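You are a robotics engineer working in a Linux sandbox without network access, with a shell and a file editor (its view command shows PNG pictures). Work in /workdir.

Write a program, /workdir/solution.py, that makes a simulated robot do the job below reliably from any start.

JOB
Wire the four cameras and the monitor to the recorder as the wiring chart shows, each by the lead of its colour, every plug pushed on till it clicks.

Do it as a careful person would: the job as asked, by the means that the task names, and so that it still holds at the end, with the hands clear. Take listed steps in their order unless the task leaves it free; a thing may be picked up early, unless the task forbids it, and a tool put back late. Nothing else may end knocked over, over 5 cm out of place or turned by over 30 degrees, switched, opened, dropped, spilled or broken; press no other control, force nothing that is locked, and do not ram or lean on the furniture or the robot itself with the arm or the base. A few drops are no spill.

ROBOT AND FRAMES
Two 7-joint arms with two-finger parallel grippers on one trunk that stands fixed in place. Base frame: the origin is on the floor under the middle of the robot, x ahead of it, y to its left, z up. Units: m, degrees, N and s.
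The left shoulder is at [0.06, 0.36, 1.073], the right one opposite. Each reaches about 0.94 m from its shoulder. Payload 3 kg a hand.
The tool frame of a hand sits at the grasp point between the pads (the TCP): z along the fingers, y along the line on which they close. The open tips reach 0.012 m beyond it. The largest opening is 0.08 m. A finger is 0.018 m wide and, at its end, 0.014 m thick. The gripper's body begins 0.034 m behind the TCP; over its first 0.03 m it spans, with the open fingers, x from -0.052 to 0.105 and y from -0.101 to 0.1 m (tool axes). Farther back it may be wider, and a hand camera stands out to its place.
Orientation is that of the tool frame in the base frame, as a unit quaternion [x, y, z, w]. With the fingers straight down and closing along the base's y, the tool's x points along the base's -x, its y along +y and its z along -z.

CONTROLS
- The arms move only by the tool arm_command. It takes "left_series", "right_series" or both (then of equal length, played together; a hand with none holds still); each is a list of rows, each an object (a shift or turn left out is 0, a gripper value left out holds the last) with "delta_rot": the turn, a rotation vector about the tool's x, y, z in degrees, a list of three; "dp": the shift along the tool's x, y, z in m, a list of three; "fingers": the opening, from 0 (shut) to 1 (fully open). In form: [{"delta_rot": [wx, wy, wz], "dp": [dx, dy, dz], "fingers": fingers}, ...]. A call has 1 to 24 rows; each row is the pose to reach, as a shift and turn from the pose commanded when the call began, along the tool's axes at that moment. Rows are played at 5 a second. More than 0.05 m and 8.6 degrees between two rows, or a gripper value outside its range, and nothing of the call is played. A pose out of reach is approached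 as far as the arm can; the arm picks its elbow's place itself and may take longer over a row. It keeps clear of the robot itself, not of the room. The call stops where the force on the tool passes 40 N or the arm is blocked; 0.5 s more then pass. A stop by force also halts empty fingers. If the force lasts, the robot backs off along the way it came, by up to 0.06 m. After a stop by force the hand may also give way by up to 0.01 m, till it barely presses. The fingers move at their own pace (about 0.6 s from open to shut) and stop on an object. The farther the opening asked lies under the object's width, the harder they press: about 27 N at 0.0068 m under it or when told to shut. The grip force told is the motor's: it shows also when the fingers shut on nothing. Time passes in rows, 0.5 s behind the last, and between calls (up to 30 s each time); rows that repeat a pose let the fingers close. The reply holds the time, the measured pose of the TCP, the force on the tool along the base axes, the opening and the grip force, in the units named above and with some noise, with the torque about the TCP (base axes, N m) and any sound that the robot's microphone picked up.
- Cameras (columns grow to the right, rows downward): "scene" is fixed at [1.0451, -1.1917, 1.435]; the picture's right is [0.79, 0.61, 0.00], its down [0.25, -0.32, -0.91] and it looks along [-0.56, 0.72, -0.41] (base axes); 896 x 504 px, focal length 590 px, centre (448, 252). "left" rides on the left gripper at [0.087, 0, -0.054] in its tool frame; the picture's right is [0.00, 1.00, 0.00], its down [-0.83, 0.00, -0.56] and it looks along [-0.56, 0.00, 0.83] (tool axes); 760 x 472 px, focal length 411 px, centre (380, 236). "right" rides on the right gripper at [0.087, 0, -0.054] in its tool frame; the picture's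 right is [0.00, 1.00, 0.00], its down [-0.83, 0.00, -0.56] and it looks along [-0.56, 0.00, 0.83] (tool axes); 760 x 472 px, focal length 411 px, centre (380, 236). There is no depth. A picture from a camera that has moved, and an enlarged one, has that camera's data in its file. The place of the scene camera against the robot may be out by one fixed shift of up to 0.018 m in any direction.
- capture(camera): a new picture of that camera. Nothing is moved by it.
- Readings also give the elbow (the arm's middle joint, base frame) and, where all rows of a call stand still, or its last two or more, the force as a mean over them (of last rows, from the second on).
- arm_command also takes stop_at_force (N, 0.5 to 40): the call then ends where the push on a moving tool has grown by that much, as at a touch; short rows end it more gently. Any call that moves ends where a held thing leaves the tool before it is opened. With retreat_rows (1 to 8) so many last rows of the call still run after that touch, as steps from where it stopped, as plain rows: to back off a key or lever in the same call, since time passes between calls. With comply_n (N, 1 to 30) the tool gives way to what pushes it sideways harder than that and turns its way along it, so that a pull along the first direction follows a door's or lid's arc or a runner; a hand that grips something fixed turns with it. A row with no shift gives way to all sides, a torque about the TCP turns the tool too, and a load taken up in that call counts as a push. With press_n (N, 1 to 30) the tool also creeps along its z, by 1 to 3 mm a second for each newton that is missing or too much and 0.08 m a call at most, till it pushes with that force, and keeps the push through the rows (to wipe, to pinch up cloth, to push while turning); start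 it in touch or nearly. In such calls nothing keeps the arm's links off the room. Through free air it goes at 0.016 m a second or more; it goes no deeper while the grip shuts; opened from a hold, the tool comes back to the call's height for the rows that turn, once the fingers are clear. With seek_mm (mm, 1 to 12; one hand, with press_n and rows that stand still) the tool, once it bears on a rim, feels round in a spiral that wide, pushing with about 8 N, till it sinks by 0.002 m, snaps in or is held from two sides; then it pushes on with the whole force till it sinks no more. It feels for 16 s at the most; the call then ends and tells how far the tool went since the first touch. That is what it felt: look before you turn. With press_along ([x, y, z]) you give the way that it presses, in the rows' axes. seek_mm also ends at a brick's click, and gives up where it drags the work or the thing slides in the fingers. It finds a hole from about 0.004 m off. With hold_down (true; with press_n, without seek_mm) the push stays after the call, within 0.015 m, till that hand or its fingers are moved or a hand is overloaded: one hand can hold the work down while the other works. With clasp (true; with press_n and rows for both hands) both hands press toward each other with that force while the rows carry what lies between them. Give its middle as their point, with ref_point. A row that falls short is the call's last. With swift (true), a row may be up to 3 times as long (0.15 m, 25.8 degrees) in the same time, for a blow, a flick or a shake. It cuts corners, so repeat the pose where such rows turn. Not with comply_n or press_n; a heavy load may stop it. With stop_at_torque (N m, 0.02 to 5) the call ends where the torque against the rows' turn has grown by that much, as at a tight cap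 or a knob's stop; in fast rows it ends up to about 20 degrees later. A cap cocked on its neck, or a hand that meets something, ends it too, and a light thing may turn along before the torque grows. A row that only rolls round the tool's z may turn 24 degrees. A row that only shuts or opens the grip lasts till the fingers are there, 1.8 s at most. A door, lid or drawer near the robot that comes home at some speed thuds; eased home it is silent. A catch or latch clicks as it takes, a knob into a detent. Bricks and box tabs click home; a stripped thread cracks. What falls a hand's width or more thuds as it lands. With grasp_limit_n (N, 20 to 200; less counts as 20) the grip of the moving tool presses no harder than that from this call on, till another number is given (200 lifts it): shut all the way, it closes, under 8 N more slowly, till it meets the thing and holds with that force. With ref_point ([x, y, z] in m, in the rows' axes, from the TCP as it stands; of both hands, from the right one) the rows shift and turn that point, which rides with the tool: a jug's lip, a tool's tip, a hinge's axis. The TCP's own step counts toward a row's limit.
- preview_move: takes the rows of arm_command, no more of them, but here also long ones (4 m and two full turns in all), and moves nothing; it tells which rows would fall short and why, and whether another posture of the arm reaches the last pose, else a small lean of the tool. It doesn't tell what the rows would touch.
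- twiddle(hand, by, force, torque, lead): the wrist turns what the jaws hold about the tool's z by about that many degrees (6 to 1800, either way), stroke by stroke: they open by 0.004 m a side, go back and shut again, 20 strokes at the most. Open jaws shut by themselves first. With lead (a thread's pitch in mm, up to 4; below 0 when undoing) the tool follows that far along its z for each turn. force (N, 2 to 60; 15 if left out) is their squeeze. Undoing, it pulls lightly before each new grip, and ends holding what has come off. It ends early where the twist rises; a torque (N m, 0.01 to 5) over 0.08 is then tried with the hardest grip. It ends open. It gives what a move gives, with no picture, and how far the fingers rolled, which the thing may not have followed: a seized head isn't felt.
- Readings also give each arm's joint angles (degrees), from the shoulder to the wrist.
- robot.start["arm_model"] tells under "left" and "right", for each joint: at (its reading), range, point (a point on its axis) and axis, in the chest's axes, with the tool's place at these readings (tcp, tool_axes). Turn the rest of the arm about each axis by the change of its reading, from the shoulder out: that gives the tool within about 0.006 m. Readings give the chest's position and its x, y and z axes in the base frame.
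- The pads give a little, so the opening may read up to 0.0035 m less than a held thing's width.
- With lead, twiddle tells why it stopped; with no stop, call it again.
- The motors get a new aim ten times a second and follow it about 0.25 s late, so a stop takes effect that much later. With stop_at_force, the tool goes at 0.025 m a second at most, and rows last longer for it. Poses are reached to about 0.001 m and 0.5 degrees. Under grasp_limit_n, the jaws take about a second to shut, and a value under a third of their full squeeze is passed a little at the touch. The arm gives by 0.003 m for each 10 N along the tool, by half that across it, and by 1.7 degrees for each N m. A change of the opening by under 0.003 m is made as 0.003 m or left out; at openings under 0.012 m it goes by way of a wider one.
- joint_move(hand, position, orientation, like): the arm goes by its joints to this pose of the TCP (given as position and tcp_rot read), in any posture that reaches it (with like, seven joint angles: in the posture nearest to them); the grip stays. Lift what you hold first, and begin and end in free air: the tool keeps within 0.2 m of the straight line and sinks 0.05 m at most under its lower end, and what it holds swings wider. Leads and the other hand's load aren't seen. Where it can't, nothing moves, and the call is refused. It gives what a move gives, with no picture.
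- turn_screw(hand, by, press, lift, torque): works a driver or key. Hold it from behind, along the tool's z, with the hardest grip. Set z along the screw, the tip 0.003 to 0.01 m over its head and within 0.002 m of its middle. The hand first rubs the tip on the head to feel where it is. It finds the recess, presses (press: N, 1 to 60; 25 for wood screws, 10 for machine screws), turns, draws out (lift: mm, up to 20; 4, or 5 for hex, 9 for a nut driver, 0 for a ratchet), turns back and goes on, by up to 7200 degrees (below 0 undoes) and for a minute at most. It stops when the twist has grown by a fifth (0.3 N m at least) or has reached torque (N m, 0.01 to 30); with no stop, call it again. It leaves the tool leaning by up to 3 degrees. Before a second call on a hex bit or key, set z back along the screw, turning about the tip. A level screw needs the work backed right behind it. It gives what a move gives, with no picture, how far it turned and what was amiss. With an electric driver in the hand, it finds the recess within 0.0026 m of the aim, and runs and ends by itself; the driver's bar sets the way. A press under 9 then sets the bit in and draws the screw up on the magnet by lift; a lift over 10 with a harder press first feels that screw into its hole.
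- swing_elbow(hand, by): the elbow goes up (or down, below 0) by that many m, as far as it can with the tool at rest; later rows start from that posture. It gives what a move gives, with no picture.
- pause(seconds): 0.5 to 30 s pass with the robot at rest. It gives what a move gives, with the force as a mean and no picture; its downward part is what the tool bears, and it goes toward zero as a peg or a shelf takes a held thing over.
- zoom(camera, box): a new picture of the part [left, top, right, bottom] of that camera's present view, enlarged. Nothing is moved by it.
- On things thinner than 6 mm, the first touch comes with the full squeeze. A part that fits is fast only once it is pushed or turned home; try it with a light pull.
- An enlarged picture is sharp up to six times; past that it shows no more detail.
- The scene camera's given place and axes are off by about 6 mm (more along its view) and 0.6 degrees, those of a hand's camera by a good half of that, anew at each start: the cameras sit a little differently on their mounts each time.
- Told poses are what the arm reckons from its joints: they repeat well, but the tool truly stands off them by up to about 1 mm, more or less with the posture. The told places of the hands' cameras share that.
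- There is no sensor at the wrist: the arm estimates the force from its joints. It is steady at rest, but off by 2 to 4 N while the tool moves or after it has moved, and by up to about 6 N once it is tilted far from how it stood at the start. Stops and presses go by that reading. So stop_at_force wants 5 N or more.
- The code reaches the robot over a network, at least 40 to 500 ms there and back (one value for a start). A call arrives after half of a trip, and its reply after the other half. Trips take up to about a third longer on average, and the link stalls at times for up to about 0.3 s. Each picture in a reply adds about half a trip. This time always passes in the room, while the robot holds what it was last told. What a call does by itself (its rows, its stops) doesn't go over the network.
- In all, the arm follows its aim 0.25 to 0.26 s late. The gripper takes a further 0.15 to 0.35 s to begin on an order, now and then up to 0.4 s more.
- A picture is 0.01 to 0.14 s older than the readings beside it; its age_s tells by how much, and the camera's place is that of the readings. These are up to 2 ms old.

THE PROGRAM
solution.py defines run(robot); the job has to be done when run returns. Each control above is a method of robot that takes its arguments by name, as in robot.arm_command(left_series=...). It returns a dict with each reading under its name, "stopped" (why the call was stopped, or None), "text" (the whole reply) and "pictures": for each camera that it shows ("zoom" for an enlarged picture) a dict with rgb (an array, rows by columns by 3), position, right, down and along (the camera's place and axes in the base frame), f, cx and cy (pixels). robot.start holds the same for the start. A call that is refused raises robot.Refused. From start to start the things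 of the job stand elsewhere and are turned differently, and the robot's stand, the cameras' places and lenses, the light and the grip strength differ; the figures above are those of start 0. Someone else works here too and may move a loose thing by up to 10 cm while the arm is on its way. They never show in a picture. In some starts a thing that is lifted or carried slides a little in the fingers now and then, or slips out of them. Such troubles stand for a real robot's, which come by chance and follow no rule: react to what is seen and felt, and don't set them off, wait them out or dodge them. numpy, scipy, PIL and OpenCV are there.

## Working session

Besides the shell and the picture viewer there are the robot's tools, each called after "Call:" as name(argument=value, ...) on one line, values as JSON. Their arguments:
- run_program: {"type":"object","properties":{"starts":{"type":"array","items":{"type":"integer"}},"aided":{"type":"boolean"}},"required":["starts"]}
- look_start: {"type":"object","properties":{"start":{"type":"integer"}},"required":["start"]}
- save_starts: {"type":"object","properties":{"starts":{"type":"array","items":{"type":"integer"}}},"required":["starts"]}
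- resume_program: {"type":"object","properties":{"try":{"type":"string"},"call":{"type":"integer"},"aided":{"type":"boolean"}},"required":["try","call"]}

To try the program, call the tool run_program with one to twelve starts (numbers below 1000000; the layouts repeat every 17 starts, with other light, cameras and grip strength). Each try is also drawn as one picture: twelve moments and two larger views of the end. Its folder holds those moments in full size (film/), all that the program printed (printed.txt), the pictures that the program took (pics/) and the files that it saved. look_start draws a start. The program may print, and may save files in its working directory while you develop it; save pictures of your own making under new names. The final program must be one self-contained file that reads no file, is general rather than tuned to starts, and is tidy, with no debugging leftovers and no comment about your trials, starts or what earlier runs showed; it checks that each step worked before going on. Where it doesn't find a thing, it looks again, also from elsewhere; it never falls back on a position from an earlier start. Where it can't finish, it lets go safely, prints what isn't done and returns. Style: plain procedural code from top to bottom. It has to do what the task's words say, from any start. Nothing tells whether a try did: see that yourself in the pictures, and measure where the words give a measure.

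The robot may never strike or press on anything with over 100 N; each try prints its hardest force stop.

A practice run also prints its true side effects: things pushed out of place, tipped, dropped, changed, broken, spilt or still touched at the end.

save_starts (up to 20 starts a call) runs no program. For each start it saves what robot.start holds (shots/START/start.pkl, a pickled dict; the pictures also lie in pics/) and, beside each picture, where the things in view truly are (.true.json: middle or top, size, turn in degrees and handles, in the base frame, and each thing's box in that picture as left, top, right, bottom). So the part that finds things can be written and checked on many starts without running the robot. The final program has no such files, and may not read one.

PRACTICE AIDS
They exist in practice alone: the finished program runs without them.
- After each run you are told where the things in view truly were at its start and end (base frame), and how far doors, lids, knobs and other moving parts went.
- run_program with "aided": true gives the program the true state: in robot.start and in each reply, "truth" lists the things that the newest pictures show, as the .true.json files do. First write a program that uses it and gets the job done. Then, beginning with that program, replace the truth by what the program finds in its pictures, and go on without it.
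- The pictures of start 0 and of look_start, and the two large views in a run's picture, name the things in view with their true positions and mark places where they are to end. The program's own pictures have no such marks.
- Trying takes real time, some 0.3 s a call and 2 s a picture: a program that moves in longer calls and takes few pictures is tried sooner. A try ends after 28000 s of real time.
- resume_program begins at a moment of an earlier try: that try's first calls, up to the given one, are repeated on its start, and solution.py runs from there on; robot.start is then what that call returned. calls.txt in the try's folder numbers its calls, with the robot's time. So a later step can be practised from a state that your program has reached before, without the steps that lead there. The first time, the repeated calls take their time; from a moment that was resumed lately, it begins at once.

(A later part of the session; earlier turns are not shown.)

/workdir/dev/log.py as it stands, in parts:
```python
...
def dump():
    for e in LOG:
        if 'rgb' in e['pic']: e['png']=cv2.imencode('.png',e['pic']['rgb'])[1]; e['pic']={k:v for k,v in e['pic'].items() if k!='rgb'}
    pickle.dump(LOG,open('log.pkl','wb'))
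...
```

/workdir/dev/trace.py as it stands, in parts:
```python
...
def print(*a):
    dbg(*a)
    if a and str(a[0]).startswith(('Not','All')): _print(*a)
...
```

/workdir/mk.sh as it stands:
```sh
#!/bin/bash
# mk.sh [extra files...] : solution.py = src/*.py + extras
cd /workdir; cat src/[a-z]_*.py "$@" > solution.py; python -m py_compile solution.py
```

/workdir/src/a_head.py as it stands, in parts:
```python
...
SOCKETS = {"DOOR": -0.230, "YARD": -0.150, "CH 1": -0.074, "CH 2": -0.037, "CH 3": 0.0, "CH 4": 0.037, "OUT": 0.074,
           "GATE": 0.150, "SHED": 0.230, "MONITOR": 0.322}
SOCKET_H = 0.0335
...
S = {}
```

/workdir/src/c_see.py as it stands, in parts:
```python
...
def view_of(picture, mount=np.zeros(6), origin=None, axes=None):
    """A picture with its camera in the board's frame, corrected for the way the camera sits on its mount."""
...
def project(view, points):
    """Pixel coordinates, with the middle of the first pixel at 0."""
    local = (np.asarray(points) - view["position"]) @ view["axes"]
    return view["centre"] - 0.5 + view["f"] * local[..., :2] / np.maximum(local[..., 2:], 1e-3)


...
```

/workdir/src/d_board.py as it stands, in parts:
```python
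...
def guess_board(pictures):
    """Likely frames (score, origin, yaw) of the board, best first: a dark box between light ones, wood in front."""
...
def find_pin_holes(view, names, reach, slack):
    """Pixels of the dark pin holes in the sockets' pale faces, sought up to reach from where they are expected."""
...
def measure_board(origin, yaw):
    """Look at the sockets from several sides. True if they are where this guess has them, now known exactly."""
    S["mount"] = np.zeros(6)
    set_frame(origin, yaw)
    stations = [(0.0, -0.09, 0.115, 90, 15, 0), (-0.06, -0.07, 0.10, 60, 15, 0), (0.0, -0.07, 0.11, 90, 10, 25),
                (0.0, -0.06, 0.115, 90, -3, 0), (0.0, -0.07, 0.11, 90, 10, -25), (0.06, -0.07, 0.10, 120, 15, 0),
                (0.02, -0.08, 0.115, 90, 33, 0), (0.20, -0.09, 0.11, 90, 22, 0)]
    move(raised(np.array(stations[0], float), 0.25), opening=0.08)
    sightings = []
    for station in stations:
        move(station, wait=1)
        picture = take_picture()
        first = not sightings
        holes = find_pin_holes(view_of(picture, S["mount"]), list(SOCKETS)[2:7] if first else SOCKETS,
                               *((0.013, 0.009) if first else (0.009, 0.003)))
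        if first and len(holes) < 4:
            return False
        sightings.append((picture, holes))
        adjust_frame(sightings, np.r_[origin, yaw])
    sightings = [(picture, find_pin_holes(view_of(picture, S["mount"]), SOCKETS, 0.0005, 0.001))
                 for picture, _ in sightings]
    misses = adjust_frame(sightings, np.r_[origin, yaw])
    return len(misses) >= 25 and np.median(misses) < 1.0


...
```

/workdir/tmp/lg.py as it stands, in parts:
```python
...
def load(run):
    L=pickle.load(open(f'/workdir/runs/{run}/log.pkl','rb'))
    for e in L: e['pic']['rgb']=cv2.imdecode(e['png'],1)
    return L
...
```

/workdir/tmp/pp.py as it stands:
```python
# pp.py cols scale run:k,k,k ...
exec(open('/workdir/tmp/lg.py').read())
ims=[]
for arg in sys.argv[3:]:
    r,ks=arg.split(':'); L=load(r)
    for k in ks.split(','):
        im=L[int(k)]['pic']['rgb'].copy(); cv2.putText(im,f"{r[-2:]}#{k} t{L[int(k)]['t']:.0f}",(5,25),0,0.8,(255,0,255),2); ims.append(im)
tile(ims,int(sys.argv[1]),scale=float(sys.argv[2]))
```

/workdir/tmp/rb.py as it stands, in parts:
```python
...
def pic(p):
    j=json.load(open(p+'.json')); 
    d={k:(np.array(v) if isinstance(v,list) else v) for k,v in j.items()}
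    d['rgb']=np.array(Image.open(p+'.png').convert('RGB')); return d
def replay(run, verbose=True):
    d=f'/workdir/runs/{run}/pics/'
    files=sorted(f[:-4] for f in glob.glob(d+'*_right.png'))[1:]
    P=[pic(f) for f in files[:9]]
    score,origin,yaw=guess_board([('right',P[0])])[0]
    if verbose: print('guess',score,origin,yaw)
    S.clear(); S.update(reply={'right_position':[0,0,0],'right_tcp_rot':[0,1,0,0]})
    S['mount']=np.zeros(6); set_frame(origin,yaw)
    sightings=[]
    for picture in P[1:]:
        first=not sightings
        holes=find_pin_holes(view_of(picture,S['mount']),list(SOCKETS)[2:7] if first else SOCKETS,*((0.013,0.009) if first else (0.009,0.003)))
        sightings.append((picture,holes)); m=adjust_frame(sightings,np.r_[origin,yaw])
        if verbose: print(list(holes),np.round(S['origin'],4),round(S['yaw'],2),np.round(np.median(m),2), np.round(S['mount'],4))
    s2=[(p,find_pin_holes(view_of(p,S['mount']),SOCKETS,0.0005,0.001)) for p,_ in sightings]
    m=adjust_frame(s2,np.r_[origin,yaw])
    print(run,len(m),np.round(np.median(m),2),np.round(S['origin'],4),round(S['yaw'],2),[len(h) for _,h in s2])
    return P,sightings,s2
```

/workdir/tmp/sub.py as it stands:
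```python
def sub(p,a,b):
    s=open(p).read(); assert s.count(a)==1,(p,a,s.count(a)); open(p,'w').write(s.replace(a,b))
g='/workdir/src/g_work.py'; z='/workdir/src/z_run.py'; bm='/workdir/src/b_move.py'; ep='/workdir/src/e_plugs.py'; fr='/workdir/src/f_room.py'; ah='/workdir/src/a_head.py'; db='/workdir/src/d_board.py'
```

```bash
cd /workdir && cat > tmp/collect.py <<'E'
exec(open('/workdir/tmp/rb.py').read())
import pickle,os
out={}
for d in sorted(glob.glob('/workdir/runs/01[2-9]_*')):
    run=os.path.basename(d)
    P,s1,s2=replay(run,False)
    g=guess_board([('right',P[0])])[0]
    out[run]=([({k:v for k,v in p.items() if k!='rgb'}|{'rgb':None},h) for p,h in s2],np.r_[g[1],g[2]],S['mount'].copy(),S['origin'].copy(),S['yaw'])
pickle.dump(out,open('/workdir/tmp/sight.pkl','wb'))
E
python tmp/collect.py
```

```text
012_start24 43 0.28 [0.6841 0.068  0.7399] -45.05 [7, 5, 5, 3, 6, 5, 7, 5]
012_start28 42 0.24 [0.683  0.0696 0.7401] -44.98 [7, 5, 5, 3, 5, 5, 7, 5]
013_start26 42 0.24 [0.6847 0.0672 0.7406] -45.05 [7, 5, 5, 3, 6, 5, 6, 5]
013_start34 43 0.47 [0.683  0.0677 0.7403] -44.91 [7, 5, 5, 3, 6, 5, 7, 5]
013_start35 41 0.31 [0.6838 0.0686 0.7408] -44.98 [7, 5, 5, 3, 5, 5, 6, 5]
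013_start36 42 0.33 [0.6832 0.0683 0.7394] -44.98 [7, 5, 5, 3, 5, 5, 7, 5]
014_start25 43 0.42 [0.6837 0.0694 0.7409] -45.03 [7, 5, 5, 3, 6, 5, 7, 5]
014_start27 43 0.16 [0.6831 0.0682 0.7402] -44.95 [7, 5, 5, 3, 6, 5, 7, 5]
014_start37 42 0.42 [0.6484 0.1038 0.7409] -44.96 [7, 5, 5, 3, 5, 5, 7, 5]
014_start38 42 0.27 [0.6825 0.0685 0.7403] -45.0 [7, 5, 5, 3, 5, 5, 7, 5]
014_start39 42 0.28 [0.6846 0.0687 0.74  ] -45.02 [7, 5, 5, 3, 5, 5, 7, 5]
014_start40 42 0.34 [0.6478 0.1757 0.7404] -44.99 [7, 5, 5, 3, 5, 5, 7, 5]
015_start29 42 0.3 [0.6481 0.1033 0.7405] -45.01 [7, 5, 5, 3, 5, 5, 7, 5]
015_start30 42 0.24 [0.6841 0.0681 0.7408] -44.9 [7, 5, 5, 3, 6, 5, 6, 5]
015_start31 41 0.36 [0.6487 0.1749 0.7399] -44.99 [7, 5, 5, 3, 5, 5, 6, 5]
015_start32 42 0.38 [0.6842 0.0689 0.7401] -44.95 [7, 5, 5, 3, 5, 5, 7, 5]
015_start33 42 0.43 [0.683  0.07   0.7392] -44.76 [7, 5, 5, 3, 5, 5, 7, 5]
015_start54 41 0.42 [0.648  0.1039 0.7397] -45.16 [7, 5, 4, 3, 5, 5, 7, 5]
016_start100 40 0.24 [0.6833 0.069  0.7413] -44.93 [7, 5, 4, 3, 5, 5, 6, 5]
016_start101 44 0.23 [0.6832 0.0684 0.7394] -44.95 [7, 5, 5, 5, 5, 5, 7, 5]
016_start102 42 0.45 [0.6832 0.0696 0.7401] -44.82 [7, 5, 5, 3, 5, 5, 7, 5]
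016_start103 41 0.34 [0.6843 0.068  0.74  ] -45.05 [7, 5, 5, 3, 5, 5, 6, 5]
016_start104 46 1.22 [0.6828 0.0694 0.7383] -44.89 [7, 5, 5, 7, 5, 5, 7, 5]
016_start105 43 0.22 [0.6469 0.1049 0.7404] -44.87 [7, 5, 5, 3, 6, 5, 7, 5]
```

```bash
cd /workdir && python - <<'E'
exec(open('/workdir/tmp/rb.py').read())
np.set_printoptions(suppress=True,linewidth=200,precision=4)
P,s1,s2=replay('016_start104',False)
files=sorted(f[:-4] for f in glob.glob('/workdir/runs/016_start104/pics/*_right.png'))[1:]
print([f[-9:-6] for f in files])
Q=[pic(f) for f in files[11:19]]
for p,q in zip(P[1:],Q):
    for x in (p,q):
        v=view_of(x,S['mount'])
        h=find_pin_holes(v,SOCKETS,0.0005,0.001)
        r=project(v,[[SOCKETS[n],0,SOCKET_H] for n in h])-list(h.values())
        print(x['position'],x['along'],x['age_s'],len(h),r.mean(0))
E
```

```text
016_start104 46 1.22 [0.6828 0.0694 0.7383] -44.89 [7, 5, 5, 7, 5, 5, 7, 5]
['004', '008', '010', '013', '015', '018', '020', '023', '025', '028', '031', '035', '037', '040', '042', '045', '047', '050', '052', '055', '058']
[ 0.5543 -0.0727  0.8841] [ 0.514   0.556  -0.6532] 0.048 7 [ 0.2532 -0.2007]
[ 0.5524 -0.0726  0.8837] [ 0.5063  0.5591 -0.6565] 0.047 7 [0.0919 0.3069]
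[0.4996 0.0386 0.8664] [ 0.729   0.2037 -0.6535] 0.038 5 [-0.5503 -1.6152]
[0.5001 0.0391 0.8662] [ 0.731   0.1997 -0.6524] 0.048 5 [-0.7087 -1.731 ]
[ 0.5805 -0.0593  0.8812] [ 0.2745  0.7046 -0.6543] 0.026 5 [0.6905 0.9197]
[ 0.5809 -0.0613  0.881 ] [ 0.2771  0.7115 -0.6457] 0.046 4 [0.3144 0.9921]
[ 0.5842 -0.033   0.9098] [ 0.3621  0.3748 -0.8535] 0.036 7 [1.1425 0.2457]
[ 0.5844 -0.033   0.911 ] [ 0.3584  0.3652 -0.8592] 0.04 5 [ 1.0242 -0.0042]
[ 0.5554 -0.0357  0.8826] [ 0.7083  0.2767 -0.6494] 0.026 5 [ 0.2739 -1.3353]
[ 0.5559 -0.0341  0.8831] [ 0.71    0.2766 -0.6477] 0.043 5 [ 0.2244 -0.984 ]
[ 0.6526 -0.1165  0.868 ] [ 0.191   0.7301 -0.6561] 0.034 5 [-0.1472  1.5344]
[ 0.6535 -0.1172  0.8672] [ 0.1886  0.7339 -0.6525] 0.038 5 [-0.5882  1.9295]
[ 0.5718 -0.0746  0.8517] [ 0.6431  0.6592 -0.3897] 0.035 7 [-0.9303 -0.4728]
[ 0.5714 -0.074   0.8508] [ 0.6457  0.6578 -0.3876] 0.04 7 [-1.0988  0.2133]
[ 0.6934 -0.2069  0.8642] [ 0.5798  0.5967 -0.5548] 0.036 5 [-0.723   0.9564]
[ 0.6946 -0.2066  0.8656] [ 0.5763  0.5956 -0.5596] 0.051 5 [-0.8017  0.9715]
```

```bash
cd /workdir && cat > tmp/fit2.py <<'E'
exec(open('/workdir/tmp/rb.py').read())
import pickle
np.set_printoptions(suppress=True,linewidth=200,precision=1)
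D=pickle.load(open('/workdir/tmp/sight.pkl','rb'))
def fit(s,guess,mount,origin,yaw,sig_pose,sz,sm=(0.003,0.003,0.005,0.007,0.007,0.007)):
    K=len(s)
    def misses(x):
        axes = Rotation.from_euler("z", x[9], degrees=True).as_matrix()
        return np.concatenate([project(view_of(p,x[:6],x[6:9]+x[10+3*k:13+3*k],axes),[[SOCKETS[n],0,SOCKET_H] for n in h])-list(h.values()) for k,(p,h) in enumerate(s)])
    prior=np.r_[np.zeros(6),guess,np.zeros(3*K)]; spread=np.r_[sm,0.02,0.02,sz,3.0,[sig_pose]*(3*K)]
    r=least_squares(lambda x:np.r_[misses(x).ravel()/0.2,(x-prior)/spread],np.r_[mount,origin,yaw,np.zeros(3*K)],x_scale=spread)
    return r.x,np.linalg.norm(misses(r.x),axis=1)
if __name__=='__main__':
  for run,(s,guess,mount,origin,yaw) in D.items():
    x,m=fit(s,guess,mount,origin,yaw,0.0003,0.001)
    print(run,'old',1000*mount[:3],np.degrees(mount[3:]),1000*origin,f'{yaw:.2f}','new',1000*x[:3],np.degrees(x[3:6]),1000*x[6:9],f'{x[9]:.2f} med {np.median(m):.2f} shift {1000*np.sqrt((x[10:]**2).mean()):.2f}')
E
python tmp/fit2.py
```

```text
012_start24 old [-1.2 -0.6 -7.2] [-0.2 -0.2 -0.3] [684.1  68.  739.9] -45.05 new [-1.1 -0.3 -7.2] [-0.1 -0.2 -0.4] [684.   68.  739.8] -45.03 med 0.05 shift 0.13
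012_start28 old [-0.2 -0.6  0.6] [-0.3 -0.3  0.1] [683.   69.6 740.1] -44.98 new [-0.9 -0.4  0.7] [-0.2 -0.2 -0. ] [683.1  69.4 740. ] -44.87 med 0.06 shift 0.11
013_start26 old [-1.2  0.4  2.1] [-0.1 -0.3  0.3] [684.7  67.2 740.6] -45.05 new [-1.1  0.   2.2] [-0.2 -0.3  0.3] [684.6  67.2 740.5] -45.02 med 0.06 shift 0.09
013_start34 old [-1.8 -1.  -9.4] [ 0.2  0.2 -0.5] [683.   67.7 740.3] -44.91 new [-1.9 -1.1 -9.5] [ 0.2  0.1 -0.4] [683.2  67.6 740.2] -44.99 med 0.06 shift 0.17
013_start35 old [-1.   0.7  5.9] [-0.4 -0.2 -0.1] [683.8  68.6 740.8] -44.98 new [-1.1  0.6  6. ] [-0.4 -0.2 -0.1] [683.8  68.4 740.5] -44.98 med 0.06 shift 0.15
013_start36 old [ 2.   0.8 -0.5] [-0.3 -0.5 -0. ] [683.2  68.3 739.4] -44.98 new [ 1.2  1.3 -0.5] [-0.2 -0.4 -0.1] [683.5  68.1 739.4] -44.86 med 0.06 shift 0.15
014_start25 old [ 2.8 -3.6 -4.5] [-0.2  0.1 -0.1] [683.7  69.4 740.9] -45.03 new [ 2.8 -3.8 -4.3] [-0.2  0.  -0.1] [683.6  69.4 740.7] -45.05 med 0.07 shift 0.15
014_start27 old [-3.  -3.6 -7.3] [0.  0.2 0.2] [683.1  68.2 740.2] -44.95 new [-2.6 -3.4 -7.3] [0.  0.2 0.3] [683.   68.4 740.2] -45.01 med 0.07 shift 0.07
014_start37 old [-1.5 -1.7  3.3] [-0.3 -0.2 -0. ] [648.4 103.8 740.9] -44.96 new [-1.6 -2.   3.4] [-0.3 -0.2 -0. ] [648.5 103.7 740.8] -44.95 med 0.08 shift 0.18
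014_start38 old [-0.4  0.3  0. ] [-0.1  0.2 -0. ] [682.5  68.5 740.3] -45.00 new [-0.6  0.3  0.1] [-0.1  0.3 -0.1] [682.5  68.5 740.2] -44.94 med 0.08 shift 0.13
014_start39 old [ 2.7 -2.1 -1.4] [-0.1 -0.3 -0.5] [684.6  68.7 740. ] -45.02 new [ 2.6 -2.1 -1.4] [-0.1 -0.3 -0.5] [684.7  68.6 740. ] -44.99 med 0.06 shift 0.09
014_start40 old [ 0.9 -1.8 -1. ] [ 0.1  0.5 -0.2] [647.8 175.7 740.4] -44.99 new [ 0.9 -2.  -1. ] [ 0.   0.4 -0.2] [647.9 175.6 740.4] -44.98 med 0.05 shift 0.11
015_start29 old [0.1 0.7 0.8] [ 0.2 -0.1  0.2] [648.1 103.3 740.5] -45.01 new [-0.5  0.9  0.9] [0.3 0.  0.1] [648.2 103.2 740.4] -44.91 med 0.05 shift 0.12
015_start30 old [-1.1  0.2  2.7] [ 0.  -0.3  0.5] [684.1  68.1 740.8] -44.90 new [-0.8  0.1  2.7] [ 0.  -0.4  0.6] [684.   68.1 740.7] -44.97 med 0.07 shift 0.11
015_start31 old [-2.2  0.5  3. ] [ 0.3 -0.2 -0.2] [648.7 174.9 739.9] -44.99 new [-2.3  0.4  3. ] [ 0.3 -0.1 -0.2] [648.6 174.9 740. ] -44.95 med 0.06 shift 0.13
015_start32 old [-0.4 -0.2 -1.2] [ 0.3  0.  -0.2] [684.2  68.9 740.1] -44.95 new [-0.8  0.1 -1.3] [ 0.4  0.  -0.2] [684.4  68.7 740.1] -44.94 med 0.06 shift 0.15
015_start33 old [ 0.7 -0.  -2.7] [0.2 0.  0.2] [683.   70.  739.2] -44.76 new [ 0.6  0.4 -2.8] [ 0.3 -0.   0.2] [683.1  69.8 739.3] -44.83 med 0.05 shift 0.17
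015_start54 old [ 1.  -0.8 -3.9] [-0.4  0.1 -0. ] [648.  103.9 739.7] -45.16 new [ 0.4 -0.7 -3.9] [-0.4  0.2 -0.1] [648.  103.9 739.7] -45.01 med 0.09 shift 0.18
016_start100 old [-4.3 -0.5 11.4] [ 0.3 -0.2  0.1] [683.3  69.  741.3] -44.93 new [-4.3 -1.  11.5] [ 0.2 -0.2  0.1] [683.4  69.  741.2] -44.94 med 0.06 shift 0.11
016_start101 old [ 0.9  3.7 -0.3] [-0.2  0.3  0. ] [683.2  68.4 739.4] -44.95 new [ 1.1  3.9 -0.4] [-0.1  0.3  0. ] [683.2  68.5 739.6] -44.95 med 0.05 shift 0.11
016_start102 old [-1.1 -3.4 -4. ] [0.3 0.  0. ] [683.2  69.6 740.1] -44.82 new [-1.3 -3.5 -4. ] [0.3 0.  0.1] [683.3  69.3 740.1] -44.86 med 0.07 shift 0.18
016_start103 old [0.8 1.6 7. ] [ 0.3 -0.5  0.1] [684.3  68.  740. ] -45.05 new [1.1 1.6 7. ] [ 0.3 -0.4  0.1] [684.1  68.3 740. ] -45.06 med 0.07 shift 0.19
016_start104 old [ 0.1  1.9 -7.4] [-0.3  0.1  0.3] [682.8  69.4 738.3] -44.89 new [-0.1  2.3 -7.5] [-0.2  0.1  0.2] [683.   69.3 738.4] -44.81 med 0.11 shift 0.37
016_start105 old [-0.4  0.4 -8.6] [-0.3 -0.2 -0. ] [646.9 104.9 740.4] -44.87 new [-0.8  0.3 -8.6] [-0.3 -0.2 -0.1] [647.  104.8 740.2] -44.84 med 0.07 shift 0.15
```

```bash
cd /workdir && python - <<'E'
exec(open('tmp/sub.py').read())
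sub(db,'''    return len(misses) >= 25 and np.median(misses) < 1.0
''','''    return len({name for _, holes in sightings for name in holes}) >= 8 and np.median(misses) < 3.0
''')
import pickle
D=pickle.load(open('/workdir/tmp/sight.pkl','rb'))
print([len({n for _,h in v[0] for n in h}) for v in D.values()])
E
./mk.sh dev/log.py dev/trace.py
```

```text
[10, 10, 10, 10, 10, 10, 10, 10, 10, 10, 10, 10, 10, 10, 10, 10, 10, 9, 9, 10, 10, 10, 10, 10]
```

Call:
run_program(starts=[104,106,107,108,109,110,111,112])

```text
start 104: the program ran to its end; ended at 1234 s after 523 calls; force stops 0; side effects: none; picture: runs/017_start104/film.png
truly, at the start (base frame, m): yellow patch lead middle [0.689, -0.138, 0.745]; yellow patch plug middle [0.659, 0.066, 0.748], turned -90.0 degrees; yellow patch plug middle [0.781, -0.321, 0.748], turned 34.0 degrees; blue patch lead middle [0.736, -0.081, 0.743]; blue patch plug middle [0.614, 0.09, 0.748], turned 21.0 degrees; blue patch plug middle [0.851, -0.256, 0.748], turned 16.0 degrees; red patch lead middle [0.551, -0.164, 0.743]; red patch plug middle [0.402, -0.016, 0.748], turned 36.0 degrees; red patch plug middle [0.7, -0.312, 0.748], turned 36.0 degrees; green patch lead middle [0.643, 0.004, 0.743]; green patch plug middle [0.508, 0.165, 0.748], turned 37.0 degrees; green patch plug middle [0.789, -0.145, 0.748], turned 44.0 degrees; white patch lead middle [0.624, -0.089, 0.743]; white patch plug middle [0.465, 0.048, 0.748], turned 17.0 degrees; white patch plug middle [0.783, -0.226, 0.748], turned 17.0 degrees; wiring chart middle [0.868, 0.272, 0.873], turned -38.0 degrees
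truly, at the end (base frame, m): yellow patch lead middle [0.504, 0.08, 0.76]; yellow patch plug middle [0.647, 0.084, 0.774], turned -19.0 degrees; yellow patch plug middle [0.511, 0.221, 0.774], turned -22.0 degrees; blue patch lead middle [0.558, 0.024, 0.76]; blue patch plug middle [0.699, 0.032, 0.773], turned 132.0 degrees; blue patch plug middle [0.567, 0.164, 0.774], turned 128.0 degrees; red patch lead middle [0.629, -0.038, 0.761]; red patch plug middle [0.621, 0.11, 0.775], turned -120.0 degrees; red patch plug middle [0.779, -0.048, 0.774], turned -28.0 degrees; green patch lead middle [0.686, -0.093, 0.756]; green patch plug middle [0.673, 0.058, 0.774], turned -45.0 degrees; green patch plug middle [0.836, -0.105, 0.774], turned -43.0 degrees; white patch lead middle [0.627, -0.089, 0.743]; white patch plug middle [0.466, 0.047, 0.748], turned 86.0 degrees; white patch plug middle [0.782, -0.23, 0.748], turned 51.0 degrees
Not done: no plug is home on OUT, MONITOR.

start 106: the program ran to its end; ended at 545 s after 268 calls; force stops 0; side effects: none; picture: runs/017_start106/film.png
truly, at the start (base frame, m): yellow patch lead middle [0.723, -0.111, 0.743]; yellow patch plug middle [0.535, -0.016, 0.748], turned 87.0 degrees; yellow patch plug middle [0.909, -0.208, 0.748], turned 150.0 degrees; blue patch lead middle [0.689, -0.014, 0.743]; blue patch plug middle [0.545, 0.139, 0.748], turned -7.0 degrees; blue patch plug middle [0.841, -0.158, 0.749], turned 62.0 degrees; red patch lead middle [0.603, -0.192, 0.743]; red patch plug middle [0.448, -0.05, 0.748], turned 38.0 degrees; red patch plug middle [0.757, -0.334, 0.748], turned 38.0 degrees; green patch lead middle [0.718, -0.076, 0.745]; green patch plug middle [0.615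, 0.105, 0.748], turned 6.0 degrees; green patch plug middle [0.81, -0.264, 0.748], turned 37.0 degrees; white patch lead middle [0.524, -0.066, 0.743]; white patch plug middle [0.382, 0.088, 0.748], turned 35.0 degrees; white patch plug middle [0.666, -0.221, 0.748], turned 36.0 degrees; wiring chart middle [0.844, 0.277, 0.873], turned -46.0 degrees
truly, at the end (base frame, m): yellow patch lead middle [0.507, 0.08, 0.755]; yellow patch plug middle [0.511, 0.221, 0.773], turned 117.0 degrees; yellow patch plug middle [0.647, 0.084, 0.776], turned -40.0 degrees; blue patch lead middle [0.559, 0.025, 0.756]; blue patch plug middle [0.567, 0.164, 0.773], turned -6.0 degrees; blue patch plug middle [0.699, 0.032, 0.773], turned -48.0 degrees; red patch lead middle [0.629, -0.038, 0.76]; red patch plug middle [0.621, 0.11, 0.774], turned 140.0 degrees; red patch plug middle [0.779, -0.048, 0.773], turned -81.0 degrees; green patch lead middle [0.685, -0.091, 0.753]; green patch plug middle [0.673, 0.058, 0.774], turned 129.0 degrees; green patch plug middle [0.836, -0.105, 0.773], turned 169.0 degrees; white patch lead middle [0.751, -0.148, 0.755]; white patch plug middle [0.901, -0.169, 0.774], turned -49.0 degrees; white patch plug middle [0.726, 0.006, 0.775], turned -13.0 degrees
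All ten plugs are home.

start 107: the program ran to its end; ended at 538 s after 276 calls; force stops 0; side effects: none; picture: runs/017_start107/film.png
truly, at the start (base frame, m): yellow patch lead middle [0.752, -0.12, 0.743]; yellow patch plug middle [0.639, 0.058, 0.748], turned -148.0 degrees; yellow patch plug middle [0.868, -0.295, 0.748], turned 34.0 degrees; blue patch lead middle [0.677, 0.001, 0.743]; blue patch plug middle [0.539, 0.159, 0.748], turned 44.0 degrees; blue patch plug middle [0.814, -0.158, 0.748], turned 49.0 degrees; red patch lead middle [0.554, -0.146, 0.743]; red patch plug middle [0.398, -0.005, 0.748], turned 37.0 degrees; red patch plug middle [0.708, -0.289, 0.748], turned 38.0 degrees; green patch lead middle [0.578, 0.009, 0.743]; green patch plug middle [0.447, 0.173, 0.748], turned 30.0 degrees; green patch plug middle [0.71, -0.155, 0.748], turned 31.0 degrees; white patch lead middle [0.571, -0.054, 0.743]; white patch plug middle [0.441, 0.111, 0.748], turned 30.0 degrees; white patch plug middle [0.701, -0.219, 0.748], turned 30.0 degrees; wiring chart middle [0.884, 0.266, 0.873], turned -51.0 degrees
truly, at the end (base frame, m): yellow patch lead middle [0.509, 0.077, 0.754]; yellow patch plug middle [0.647, 0.084, 0.774], turned 163.0 degrees; yellow patch plug middle [0.51, 0.221, 0.773], turned -168.0 degrees; blue patch lead middle [0.561, 0.024, 0.755]; blue patch plug middle [0.567, 0.164, 0.774], turned 135.0 degrees; blue patch plug middle [0.699, 0.032, 0.774], turned -44.0 degrees; red patch lead middle [0.63, -0.039, 0.762]; red patch plug middle [0.621, 0.11, 0.775], turned -54.0 degrees; red patch plug middle [0.779, -0.048, 0.775], turned 19.0 degrees; green patch lead middle [0.685,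 -0.092, 0.755]; green patch plug middle [0.673, 0.058, 0.774], turned -128.0 degrees; green patch plug middle [0.836, -0.105, 0.774], turned 68.0 degrees; white patch lead middle [0.75, -0.149, 0.755]; white patch plug middle [0.726, 0.006, 0.774], turned 137.0 degrees; white patch plug middle [0.901, -0.17, 0.773], turned 137.0 degrees
All ten plugs are home.

start 108: the program ran to its end; ended at 582 s after 283 calls; force stops 0; side effects: none; picture: runs/017_start108/film.png
truly, at the start (base frame, m): yellow patch lead middle [0.589, 0.002, 0.743]; yellow patch plug middle [0.441, 0.151, 0.748], turned 31.0 degrees; yellow patch plug middle [0.738, -0.146, 0.748], turned 32.0 degrees; blue patch lead middle [0.585, 0.159, 0.743]; blue patch plug middle [0.432, 0.304, 0.748], turned 32.0 degrees; blue patch plug middle [0.737, 0.015, 0.748], turned 33.0 degrees; red patch lead middle [0.599, -0.096, 0.743]; red patch plug middle [0.456, 0.057, 0.748], turned 31.0 degrees; red patch plug middle [0.742, -0.249, 0.748], turned 11.0 degrees; green patch lead middle [0.509, 0.109, 0.743]; green patch plug middle [0.363, 0.26, 0.748], turned 37.0 degrees; green patch plug middle [0.656, -0.041, 0.748], turned 37.0 degrees; white patch lead middle [0.509, -0.004, 0.744]; white patch plug middle [0.346, 0.128, 0.748], turned 29.0 degrees; white patch plug middle [0.676, -0.131, 0.748], turned 23.0 degrees; red cap middle [0.847, -0.291, 0.747], turned 135.0 degrees
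truly, at the end (base frame, m): yellow patch lead middle [0.472, 0.185, 0.755]; yellow patch plug middle [0.612, 0.19, 0.774], turned 135.0 degrees; yellow patch plug middle [0.475, 0.327, 0.775], turned -33.0 degrees; blue patch lead middle [0.527, 0.129, 0.755]; blue patch plug middle [0.532, 0.27, 0.774], turned 128.0 degrees; blue patch plug middle [0.664, 0.138, 0.774], turned 133.0 degrees; red patch lead middle [0.596, 0.067, 0.76]; red patch plug middle [0.586, 0.216, 0.774], turned 134.0 degrees; red patch plug middle [0.745, 0.058, 0.774], turned 144.0 degrees; green patch lead middle [0.652, 0.015, 0.755]; green patch plug middle [0.801, 0.001, 0.774], turned -38.0 degrees; green patch plug middle [0.638, 0.164, 0.773], turned 168.0 degrees; white patch lead middle [0.715, -0.045, 0.754]; white patch plug middle [0.691, 0.111, 0.774], turned -43.0 degrees; white patch plug middle [0.866, -0.064, 0.774], turned 138.0 degrees
All ten plugs are home.

start 109: the program ran to its end; ended at 572 s after 290 calls; force stops 0; side effects: none; picture: runs/017_start109/film.png
truly, at the start (base frame, m): yellow patch lead middle [0.672, -0.148, 0.743]; yellow patch plug middle [0.525, 0.002, 0.748], turned 31.0 degrees; yellow patch plug middle [0.818, -0.299, 0.748], turned 32.0 degrees; blue patch lead middle [0.676, 0.037, 0.743]; blue patch plug middle [0.537, 0.194, 0.748], turned 27.0 degrees; blue patch plug middle [0.815, -0.121, 0.748], turned 28.0 degrees; red patch lead middle [0.604, -0.17, 0.743]; red patch plug middle [0.457, -0.02, 0.748], turned 34.0 degrees; red patch plug middle [0.751, -0.32, 0.748], turned 35.0 degrees; green patch lead middle [0.611, -0.022, 0.743]; green patch plug middle [0.482, 0.144, 0.748], turned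 30.0 degrees; green patch plug middle [0.74, -0.187, 0.748], turned 30.0 degrees; white patch lead middle [0.558, -0.068, 0.743]; white patch plug middle [0.419, 0.089, 0.748], turned 33.0 degrees; white patch plug middle [0.698, -0.225, 0.748], turned 33.0 degrees; red cap middle [0.882, -0.397, 0.747], turned 135.0 degrees
truly, at the end (base frame, m): yellow patch lead middle [0.511, 0.077, 0.755]; yellow patch plug middle [0.511, 0.221, 0.775], turned -172.0 degrees; yellow patch plug middle [0.647, 0.084, 0.774], turned 99.0 degrees; blue patch lead middle [0.56, 0.024, 0.756]; blue patch plug middle [0.699, 0.032, 0.774], turned 168.0 degrees; blue patch plug middle [0.567, 0.164, 0.774], turned 138.0 degrees; red patch lead middle [0.632, -0.04, 0.762]; red patch plug middle [0.621, 0.11, 0.774], turned 143.0 degrees; red patch plug middle [0.78, -0.049, 0.775], turned 23.0 degrees; green patch lead middle [0.686, -0.092, 0.755]; green patch plug middle [0.836, -0.105, 0.774], turned 132.0 degrees; green patch plug middle [0.674, 0.058, 0.774], turned 136.0 degrees; white patch lead middle [0.751, -0.149, 0.752]; white patch plug middle [0.901, -0.17, 0.774], turned -45.0 degrees; white patch plug middle [0.726, 0.005, 0.772], turned -91.0 degrees
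All ten plugs are home.

start 110: the program ran to its end; ended at 603 s after 271 calls; force stops 0; side effects: none; picture: runs/017_start110/film.png
truly, at the start (base frame, m): yellow patch lead middle [0.665, -0.116, 0.743]; yellow patch plug middle [0.512, 0.027, 0.748], turned 35.0 degrees; yellow patch plug middle [0.819, -0.259, 0.748], turned 36.0 degrees; blue patch lead middle [0.7, -0.083, 0.743]; blue patch plug middle [0.541, 0.055, 0.748], turned 36.0 degrees; blue patch plug middle [0.858, -0.221, 0.748], turned 36.0 degrees; red patch lead middle [0.539, -0.116, 0.743]; red patch plug middle [0.39, 0.032, 0.748], turned 35.0 degrees; red patch plug middle [0.689, -0.264, 0.748], turned 36.0 degrees; green patch lead middle [0.529, -0.013, 0.743]; green patch plug middle [0.361, 0.114, 0.748], turned 38.0 degrees; green patch plug middle [0.698, -0.138, 0.748], turned 40.0 degrees; white patch lead middle [0.59, 0.041, 0.743]; white patch plug middle [0.419, 0.163, 0.748], turned 46.0 degrees; white patch plug middle [0.761, -0.081, 0.748], turned 47.0 degrees; wiring chart middle [0.928, 0.193, 0.873], turned -42.0 degrees
truly, at the end (base frame, m): yellow patch lead middle [0.504, 0.081, 0.754]; yellow patch plug middle [0.647, 0.084, 0.774], turned 135.0 degrees; yellow patch plug middle [0.511, 0.22, 0.772], turned -122.0 degrees; blue patch lead middle [0.561, 0.024, 0.753]; blue patch plug middle [0.567, 0.164, 0.774], turned -6.0 degrees; blue patch plug middle [0.699, 0.032, 0.774], turned -46.0 degrees; red patch lead middle [0.632, -0.04, 0.76]; red patch plug middle [0.621, 0.11, 0.773], turned 2.0 degrees; red patch plug middle [0.78, -0.049, 0.773], turned 147.0 degrees; green patch lead middle [0.687, -0.092,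 0.754]; green patch plug middle [0.836, -0.105, 0.772], turned 56.0 degrees; green patch plug middle [0.673, 0.058, 0.773], turned 139.0 degrees; white patch lead middle [0.751, -0.147, 0.754]; white patch plug middle [0.901, -0.17, 0.774], turned -46.0 degrees; white patch plug middle [0.726, 0.006, 0.774], turned 62.0 degrees
All ten plugs are home.

start 111: the program ran to its end; ended at 577 s after 291 calls; force stops 0; side effects: none; picture: runs/017_start111/film.png
truly, at the start (base frame, m): yellow patch lead middle [0.71, -0.1, 0.744]; yellow patch plug middle [0.597, 0.072, 0.748], turned 41.0 degrees; yellow patch plug middle [0.814, -0.279, 0.748], turned 25.0 degrees; blue patch lead middle [0.671, 0.022, 0.743]; blue patch plug middle [0.515, 0.163, 0.748], turned 7.0 degrees; blue patch plug middle [0.824, -0.121, 0.748], turned 18.0 degrees; red patch lead middle [0.633, -0.217, 0.743]; red patch plug middle [0.496, -0.058, 0.748], turned 31.0 degrees; red patch plug middle [0.769, -0.377, 0.748], turned 31.0 degrees; green patch lead middle [0.661, -0.058, 0.743]; green patch plug middle [0.501, 0.078, 0.748], turned 27.0 degrees; green patch plug middle [0.821, -0.193, 0.748], turned 12.0 degrees; white patch lead middle [0.52, -0.039, 0.743]; white patch plug middle [0.376, 0.114, 0.748], turned 35.0 degrees; white patch plug middle [0.665, -0.191, 0.748], turned 36.0 degrees; wiring chart middle [0.956, 0.183, 0.873], turned -40.0 degrees
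truly, at the end (base frame, m): yellow patch lead middle [0.506, 0.08, 0.755]; yellow patch plug middle [0.647, 0.084, 0.775], turned 158.0 degrees; yellow patch plug middle [0.511, 0.221, 0.774], turned 22.0 degrees; blue patch lead middle [0.561, 0.024, 0.756]; blue patch plug middle [0.567, 0.164, 0.774], turned 175.0 degrees; blue patch plug middle [0.7, 0.032, 0.774], turned -43.0 degrees; red patch lead middle [0.63, -0.038, 0.761]; red patch plug middle [0.621, 0.11, 0.775], turned -123.0 degrees; red patch plug middle [0.779, -0.048, 0.774], turned -32.0 degrees; green patch lead middle [0.685, -0.092, 0.755]; green patch plug middle [0.673, 0.058, 0.773], turned -43.0 degrees; green patch plug middle [0.836, -0.105, 0.774], turned 132.0 degrees; white patch lead middle [0.749, -0.151, 0.757]; white patch plug middle [0.726, 0.005, 0.775], turned -122.0 degrees; white patch plug middle [0.901, -0.17, 0.774], turned 133.0 degrees
All ten plugs are home.

start 112: the program ran to its end; ended at 536 s after 263 calls; force stops 0; side effects: none; picture: runs/017_start112/film.png
truly, at the start (base frame, m): yellow patch lead middle [0.696, 0.001, 0.743]; yellow patch plug middle [0.549, 0.151, 0.748], turned 31.0 degrees; yellow patch plug middle [0.843, -0.149, 0.748], turned 32.0 degrees; blue patch lead middle [0.707, -0.088, 0.744]; blue patch plug middle [0.551, 0.052, 0.748], turned -104.0 degrees; blue patch plug middle [0.863, -0.229, 0.748], turned 25.0 degrees; red patch lead middle [0.617, -0.214, 0.743]; red patch plug middle [0.476, -0.059, 0.748], turned 33.0 degrees; red patch plug middle [0.758, -0.37, 0.748], turned 33.0 degrees; green patch lead middle [0.576, 0.025, 0.743]; green patch plug middle [0.406, 0.149, 0.748],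 turned 68.0 degrees; green patch plug middle [0.747, -0.097, 0.748], turned 76.0 degrees; white patch lead middle [0.541, -0.103, 0.743]; white patch plug middle [0.391, 0.044, 0.748], turned 38.0 degrees; white patch plug middle [0.691, -0.249, 0.748], turned 39.0 degrees; wiring chart middle [0.975, 0.193, 0.873], turned -45.0 degrees
truly, at the end (base frame, m): yellow patch lead middle [0.505, 0.081, 0.755]; yellow patch plug middle [0.511, 0.221, 0.774], turned 159.0 degrees; yellow patch plug middle [0.647, 0.084, 0.774], turned -44.0 degrees; blue patch lead middle [0.559, 0.027, 0.755]; blue patch plug middle [0.567, 0.164, 0.774], turned -133.0 degrees; blue patch plug middle [0.7, 0.032, 0.774], turned 120.0 degrees; red patch lead middle [0.632, -0.04, 0.76]; red patch plug middle [0.621, 0.11, 0.774], turned -133.0 degrees; red patch plug middle [0.78, -0.049, 0.774], turned 141.0 degrees; green patch lead middle [0.686, -0.093, 0.752]; green patch plug middle [0.673, 0.058, 0.774], turned 162.0 degrees; green patch plug middle [0.836, -0.105, 0.772], turned -148.0 degrees; white patch lead middle [0.75, -0.15, 0.755]; white patch plug middle [0.726, 0.006, 0.774], turned -45.0 degrees; white patch plug middle [0.901, -0.17, 0.774], turned 133.0 degrees
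All ten plugs are home.
```

```bash
cd /workdir && python tmp/sm.py 017 | cut -c1-1500; cat tmp/show.sh
```

```text
## 017_start104 layout 2
   [10]y(0.34,-0.21)>DOORL [15]y(0.09,-0.12)>CH 2 [22]b(0.35,-0.11)>YARDL [29]b(0.15,-0.12)>CH 4 (c5.0 t-30) [36]g(0.27,-0.08)>SHEDL [43]g(-0.13,-0.11)>CH 3 [50]w(0.28,-0.14)>MONITORL !GRASP-FAIL(noplan) [54]w(0.28,-0.14)>MONITORL !GRASP-FAIL(noplan) [58]w(0.28,-0.14)>MONITORL !GRASP-FAIL(noplan) [62]w(0.28,-0.14)>MONITORL !GRASP-FAIL(noplan) [66]r(-0.14,-0.26)>CH 1 [73]r(0.23,-0.25)>GATE [80]w(0.28,-0.14)>MONITORL !GRASP-FAIL(noplan) [84]w(0.28,-0.14)>MONITORL !GRASP-FAIL(noplan) [88]w(0.28,-0.14)>MONITORL !GRASP-FAIL(noplan) [92]w(0.28,-0.14)>MONITORL !GRASP-FAIL(noplan) [96]w(0.28,-0.14)>MONITORL !GRASP-FAIL(noplan) [100]w(0.28,-0.14)>MONITORL !GRASP-FAIL(noplan) [104]w(0.28,-0.14)>MONITORL !GRASP-FAIL(noplan) [108]w(0.28,-0.14)>MONITORL !GRASP-FAIL(noplan) [112]w(0.28,-0.14)>MONITORL !GRASP-FAIL(noplan) [116]w(0.28,-0.14)>MONITORL !GRASP-FAIL(noplan) [120]w(0.28,-0.14)>MONITORL !GRASP-FAIL(noplan) [123]w(0.28,-0.14)>MONITORL !GRASP-FAIL(noplan) [127]w(0.28,-0.14)>MONITORL !GRASP-FAIL(noplan) [131]w(0.28,-0.14)>MONITORL !GRASP-FAIL(noplan) [135]w(0.28,-0.14)>MONITORL !GRASP-FAIL(noplan) [139]w(0.28,-0.14)>MONITORL !GRASP-FAIL(noplan) [143]w(0.28,-0.14)>MONITORL !GRASP-FAIL(noplan) [147]w(0.28,-0.14)>MONITORL !GRASP-FAIL(noplan) [151]w(0.28,-0.14)>MONITORL !GRASP-FAIL(noplan) [155]w(0.28,-0.14)>MONITORL !GRASP-FAIL(noplan) [159]w(0.28,-0.14)>MONITORL !GRASP-FAIL(noplan) [163]w(0.28,-0.14)>MONITORL !GRASP-FAIL(noplan) [167]w(0.28,-0.14)>MONITORL !GRASP-FAIL(noplan) [171]w(0.
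   seated n -0.0151..-0.0141 skew 1 minmatch 0.77
## 017_start106 layout 4
   [10]g(0.33,-0.14)>SHEDL [15]g(-0.10,-0.14)>CH 3 [20]y(-0.04,-0.16)>DOORL [25]y(0.12,-0.09)>CH 2 [30]push b(-0.15,-0.05) [32]b(-0.14,-0.10)>YARDL [37]b(0.20,-0.13)>CH 4 (c6.5 t-42) [42]w(-0.23,-0.20)>MONITORL !heard snap [6.7, 87.1, 24.9, 25.9, -33.2, 50.1, -26.0]@420 [47]w(-0.01,-0.17)>OUT (c5.7 t0) [52]r(-0.08,-0.25)>CH 1 [57]r(0.24,-0.23)>GATE All ten plugs are home.
   seated n -0.0153..-0.0140 skew 2 minmatch 0.58
## 017_start107 layout 5
   [12]g(0.18,-0.14)>SHED [19]g(-0.10,-0.12)>CH 3 [26]push b(-0.17,-0.04) [30]b(-0.16,-0.10)>YARDL [37]b(0.14,-0.17)>CH 4 (c7.5 t0) [43]y(0.34,-0.13)>DOORL [48]y(0.08,-0.13)>CH 2 [53]w(0.22,-0.19)>MONITORL [58]w(-0.01,-0.13)>OUT [63]r(-0.15,-0.25)>CH 1 [68]r(0.24,-0.23)>GATE All ten plugs are home.
   seated n -0.0148..-0.0139 skew 2 minmatch 0.56
## 017_start108 layout 6
   [10]push b(-0.24,-0.06) [12]b(-0.24,-0.11)>YARD !mv@70:the held thing left the tool; the comman(d1) !GRASP-FAIL(c0.1 t0) [15]b(-0.24,-0.10)>YARD [20]b(0.17,-0.05)>CH 4 !GRASP-FAIL(c3.0 t42) [23]b(0.17,-0.05)>CH 4 [28]g(-0.26,-0.14)>SHEDL [33]g(-0.11,-0.13)>CH 3 (c8.1 t0) [38]y(0.29,-0.17)>DOORL [43]y(0.12,-0.11)>CH 2 [48]w(0.24,-0.20)>MONITORL [53]w(-0.03,-0.13)>OUT [58]r(-0.05,-0.20)>CH 1 [63]r(0.24,-0.23)>GATE All ten plugs are home.
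   seated n -0.0150..-0.0139 skew 3 minmatch 0.72
## 017_start109 layout 7
   [10]push b(0.23,-0.04) [12]b(0.21,-0.10)>YARDL [17]b(0.15,-0.11)>CH 4 [24]g(-0.20,-0.09)>SHEDL [29]g(-0.12,-0.13)>CH 3 !mv@233:the held thing left the tool; the comman(d0) !GRASP-FAIL(c6.2 t0) [32]g(-0.11,-0.13)>CH 3 [37]y(-0.06,-0.14)>DOORL [42]y(0.08,-0.13)>CH 2 [47]w(-0.20,-0.18)>MONITORL [52]w(-0.01,-0.13)>OUT [57]r(-0.10,-0.22)>CH 1 [62]r(0.24,-0.23)>GATE !mv@535:seek(d15) All ten plugs are home.
   seated n -0.0153..-0.0135 skew 2 minmatch 0.64
## 017_start110 layout 8
   [10]w(-0.26,-0.12)>MONITORL [17]w(0.03,-0.12)>OUT (c8.0 t0) [24]b(-0.09,-0.11)>YARDL [29]b(0.19,-0.09)>CH 4 !mv@271:seek(d18) !mv@272:astray(d7) [37]g(-0.26,-0.20)>SHEDL [42]g(-0.02,-0.11)>CH 3 [47]y(0.33,-0.14)>DOORL [52]y(0.07,-0.16)>CH 2 [57]r(0.24,-0.23)>GATE [62]r(-0.16,-0.23)>CH 1 All ten plugs are home.
   seated n -0.0158..-0.0139 skew 3 minmatch 0.66
## 017_start111 layout 9
   [10]y(0.34,-0.15)>DOORL [15]y(0.09,-0.18)>CH 2 !mv@131:seek(d19) !push_on-FAIL [20]y(-0.04,-0.01)>CH 2 [25]push b(-0.18,-0.05) [27]b(-0.17,-0.11)>YARDL [34]b(0.18,-0.12)>CH 4 [39]g(0.28,-0.09)>SHEDL [44]g(-0.12,-0.12)>CH 3 (c5.3 t-30) [49]w(0.17,-0.20)>MONITOR [54]w(-0.00,-0.20)>OUT [59]r(-0.04,-0.22)>CH 1 !mv@506:seek(d14) [65]r(0.23,-0.24)>GATE All ten plugs are home.
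   seated n -0.0151..-0.0132 skew 2 minmatch 0.58
## 017_start112 layout 10
   [10]g(-0.25,-0.14)>CH 3L [15]g(0.31,-0.18)>SHED [20]b(-0.15,-0.09)>YARDL [25]b(0.16,-0.08)>CH 4 [30]push y(-0.15,-0.04) [32]y(-0.15,-0.15)>DOORL [37]y(0.11,-0.10)>CH 2 [42]w(0.23,-0.22)>MONITORL [47]w(0.02,-0.17)>OUT [52]r(-0.06,-0.24)>CH 1 [57]r(0.23,-0.25)>GATE All ten plugs are home.
   seated n -0.0161..-0.0140 skew 3 minmatch 0.67
show () 
{ 
    awk -v a=$2 -v b=$3 '{ if (match($0,/t=[0-9.]+/)) t=substr($0,RSTART+2,RLENGTH-2)+0; if (t>=a && t<=b) print }' runs/$1/dbg.txt | grep -v -E "^(adjust|survey|      [rygbw]\()" | sed 's/cpu=[0-9.]* //' | cut -c1-${4:-260}
}
```

```bash
cd /workdir && . tmp/show.sh; show 017_start104 365 410 230; grep -c . runs/017_start104/dbg.txt; python tmp/pp.py 2 1 017_start104:50,51,52,53
```

```text
    mv t=368.1 ok=False goal[0.2296 -0.0363 0.0408 90.0 7.0 -3.0] meas[0.2296 -0.0171 0.0394 90.4 5.2 -2.2] F=[-6.5, -3.8, -0.7] w=0.0159 the right tool went since the first touch: [0.0054, 0.0051, -0.0009] | heard: snap | stopped
push_on t=372 pic40: True
choose_step t=386 pic43: =========== take green(-0.128,-0.111)>CH 3:-11.4 hd173 
      alt unplug green(0.230,-0.015)>SHED LAY:-6.0 take white(0.283,-0.141)>MONITOR LAY:16.5 take red(-0.139,-0.259)>CH 1:25.8 take white(0.283,-0.141)>OUT LAY:27.3
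look_closely t=392 pic44: green[-0.1263 -0.1140 0.0080] hd174 p0 s1.00 m0.87
    plan 4.5 [-0.1274 -0.1142 0.0171 156.2 6.0 0.0] turn -18 open 0.031
    fit2 green[-0.1258 -0.1139 0.0130] hd174 p-1 s1.00 m0.80
    plan 4.0 [-0.1272 -0.1140 0.0203 156.0 6.0 0.0] turn -18 open 0.031
    mv t=400.7 ok=True goal[-0.1272 -0.1140 0.0203 156.0 6.0 0.0] meas[-0.1269 -0.1136 0.0208 156.0 5.6 0.2] F=[1.1, 0.4, -1.2] w=0.0312  
    mv t=402.2 ok=True goal[-0.1272 -0.1140 0.0203 156.0 6.0 0.0] meas[-0.1267 -0.1137 0.0208 156.0 5.6 0.2] F=[1.2, 0.3, -1.3] w=0.0159  
grasp t=404 pic46: [0.0019 0.0000 0.0062 6.0]
fit_held_plug t=409 pic47: [0.0004 -0.0004 0.0072 7.0] m0.54
331
```

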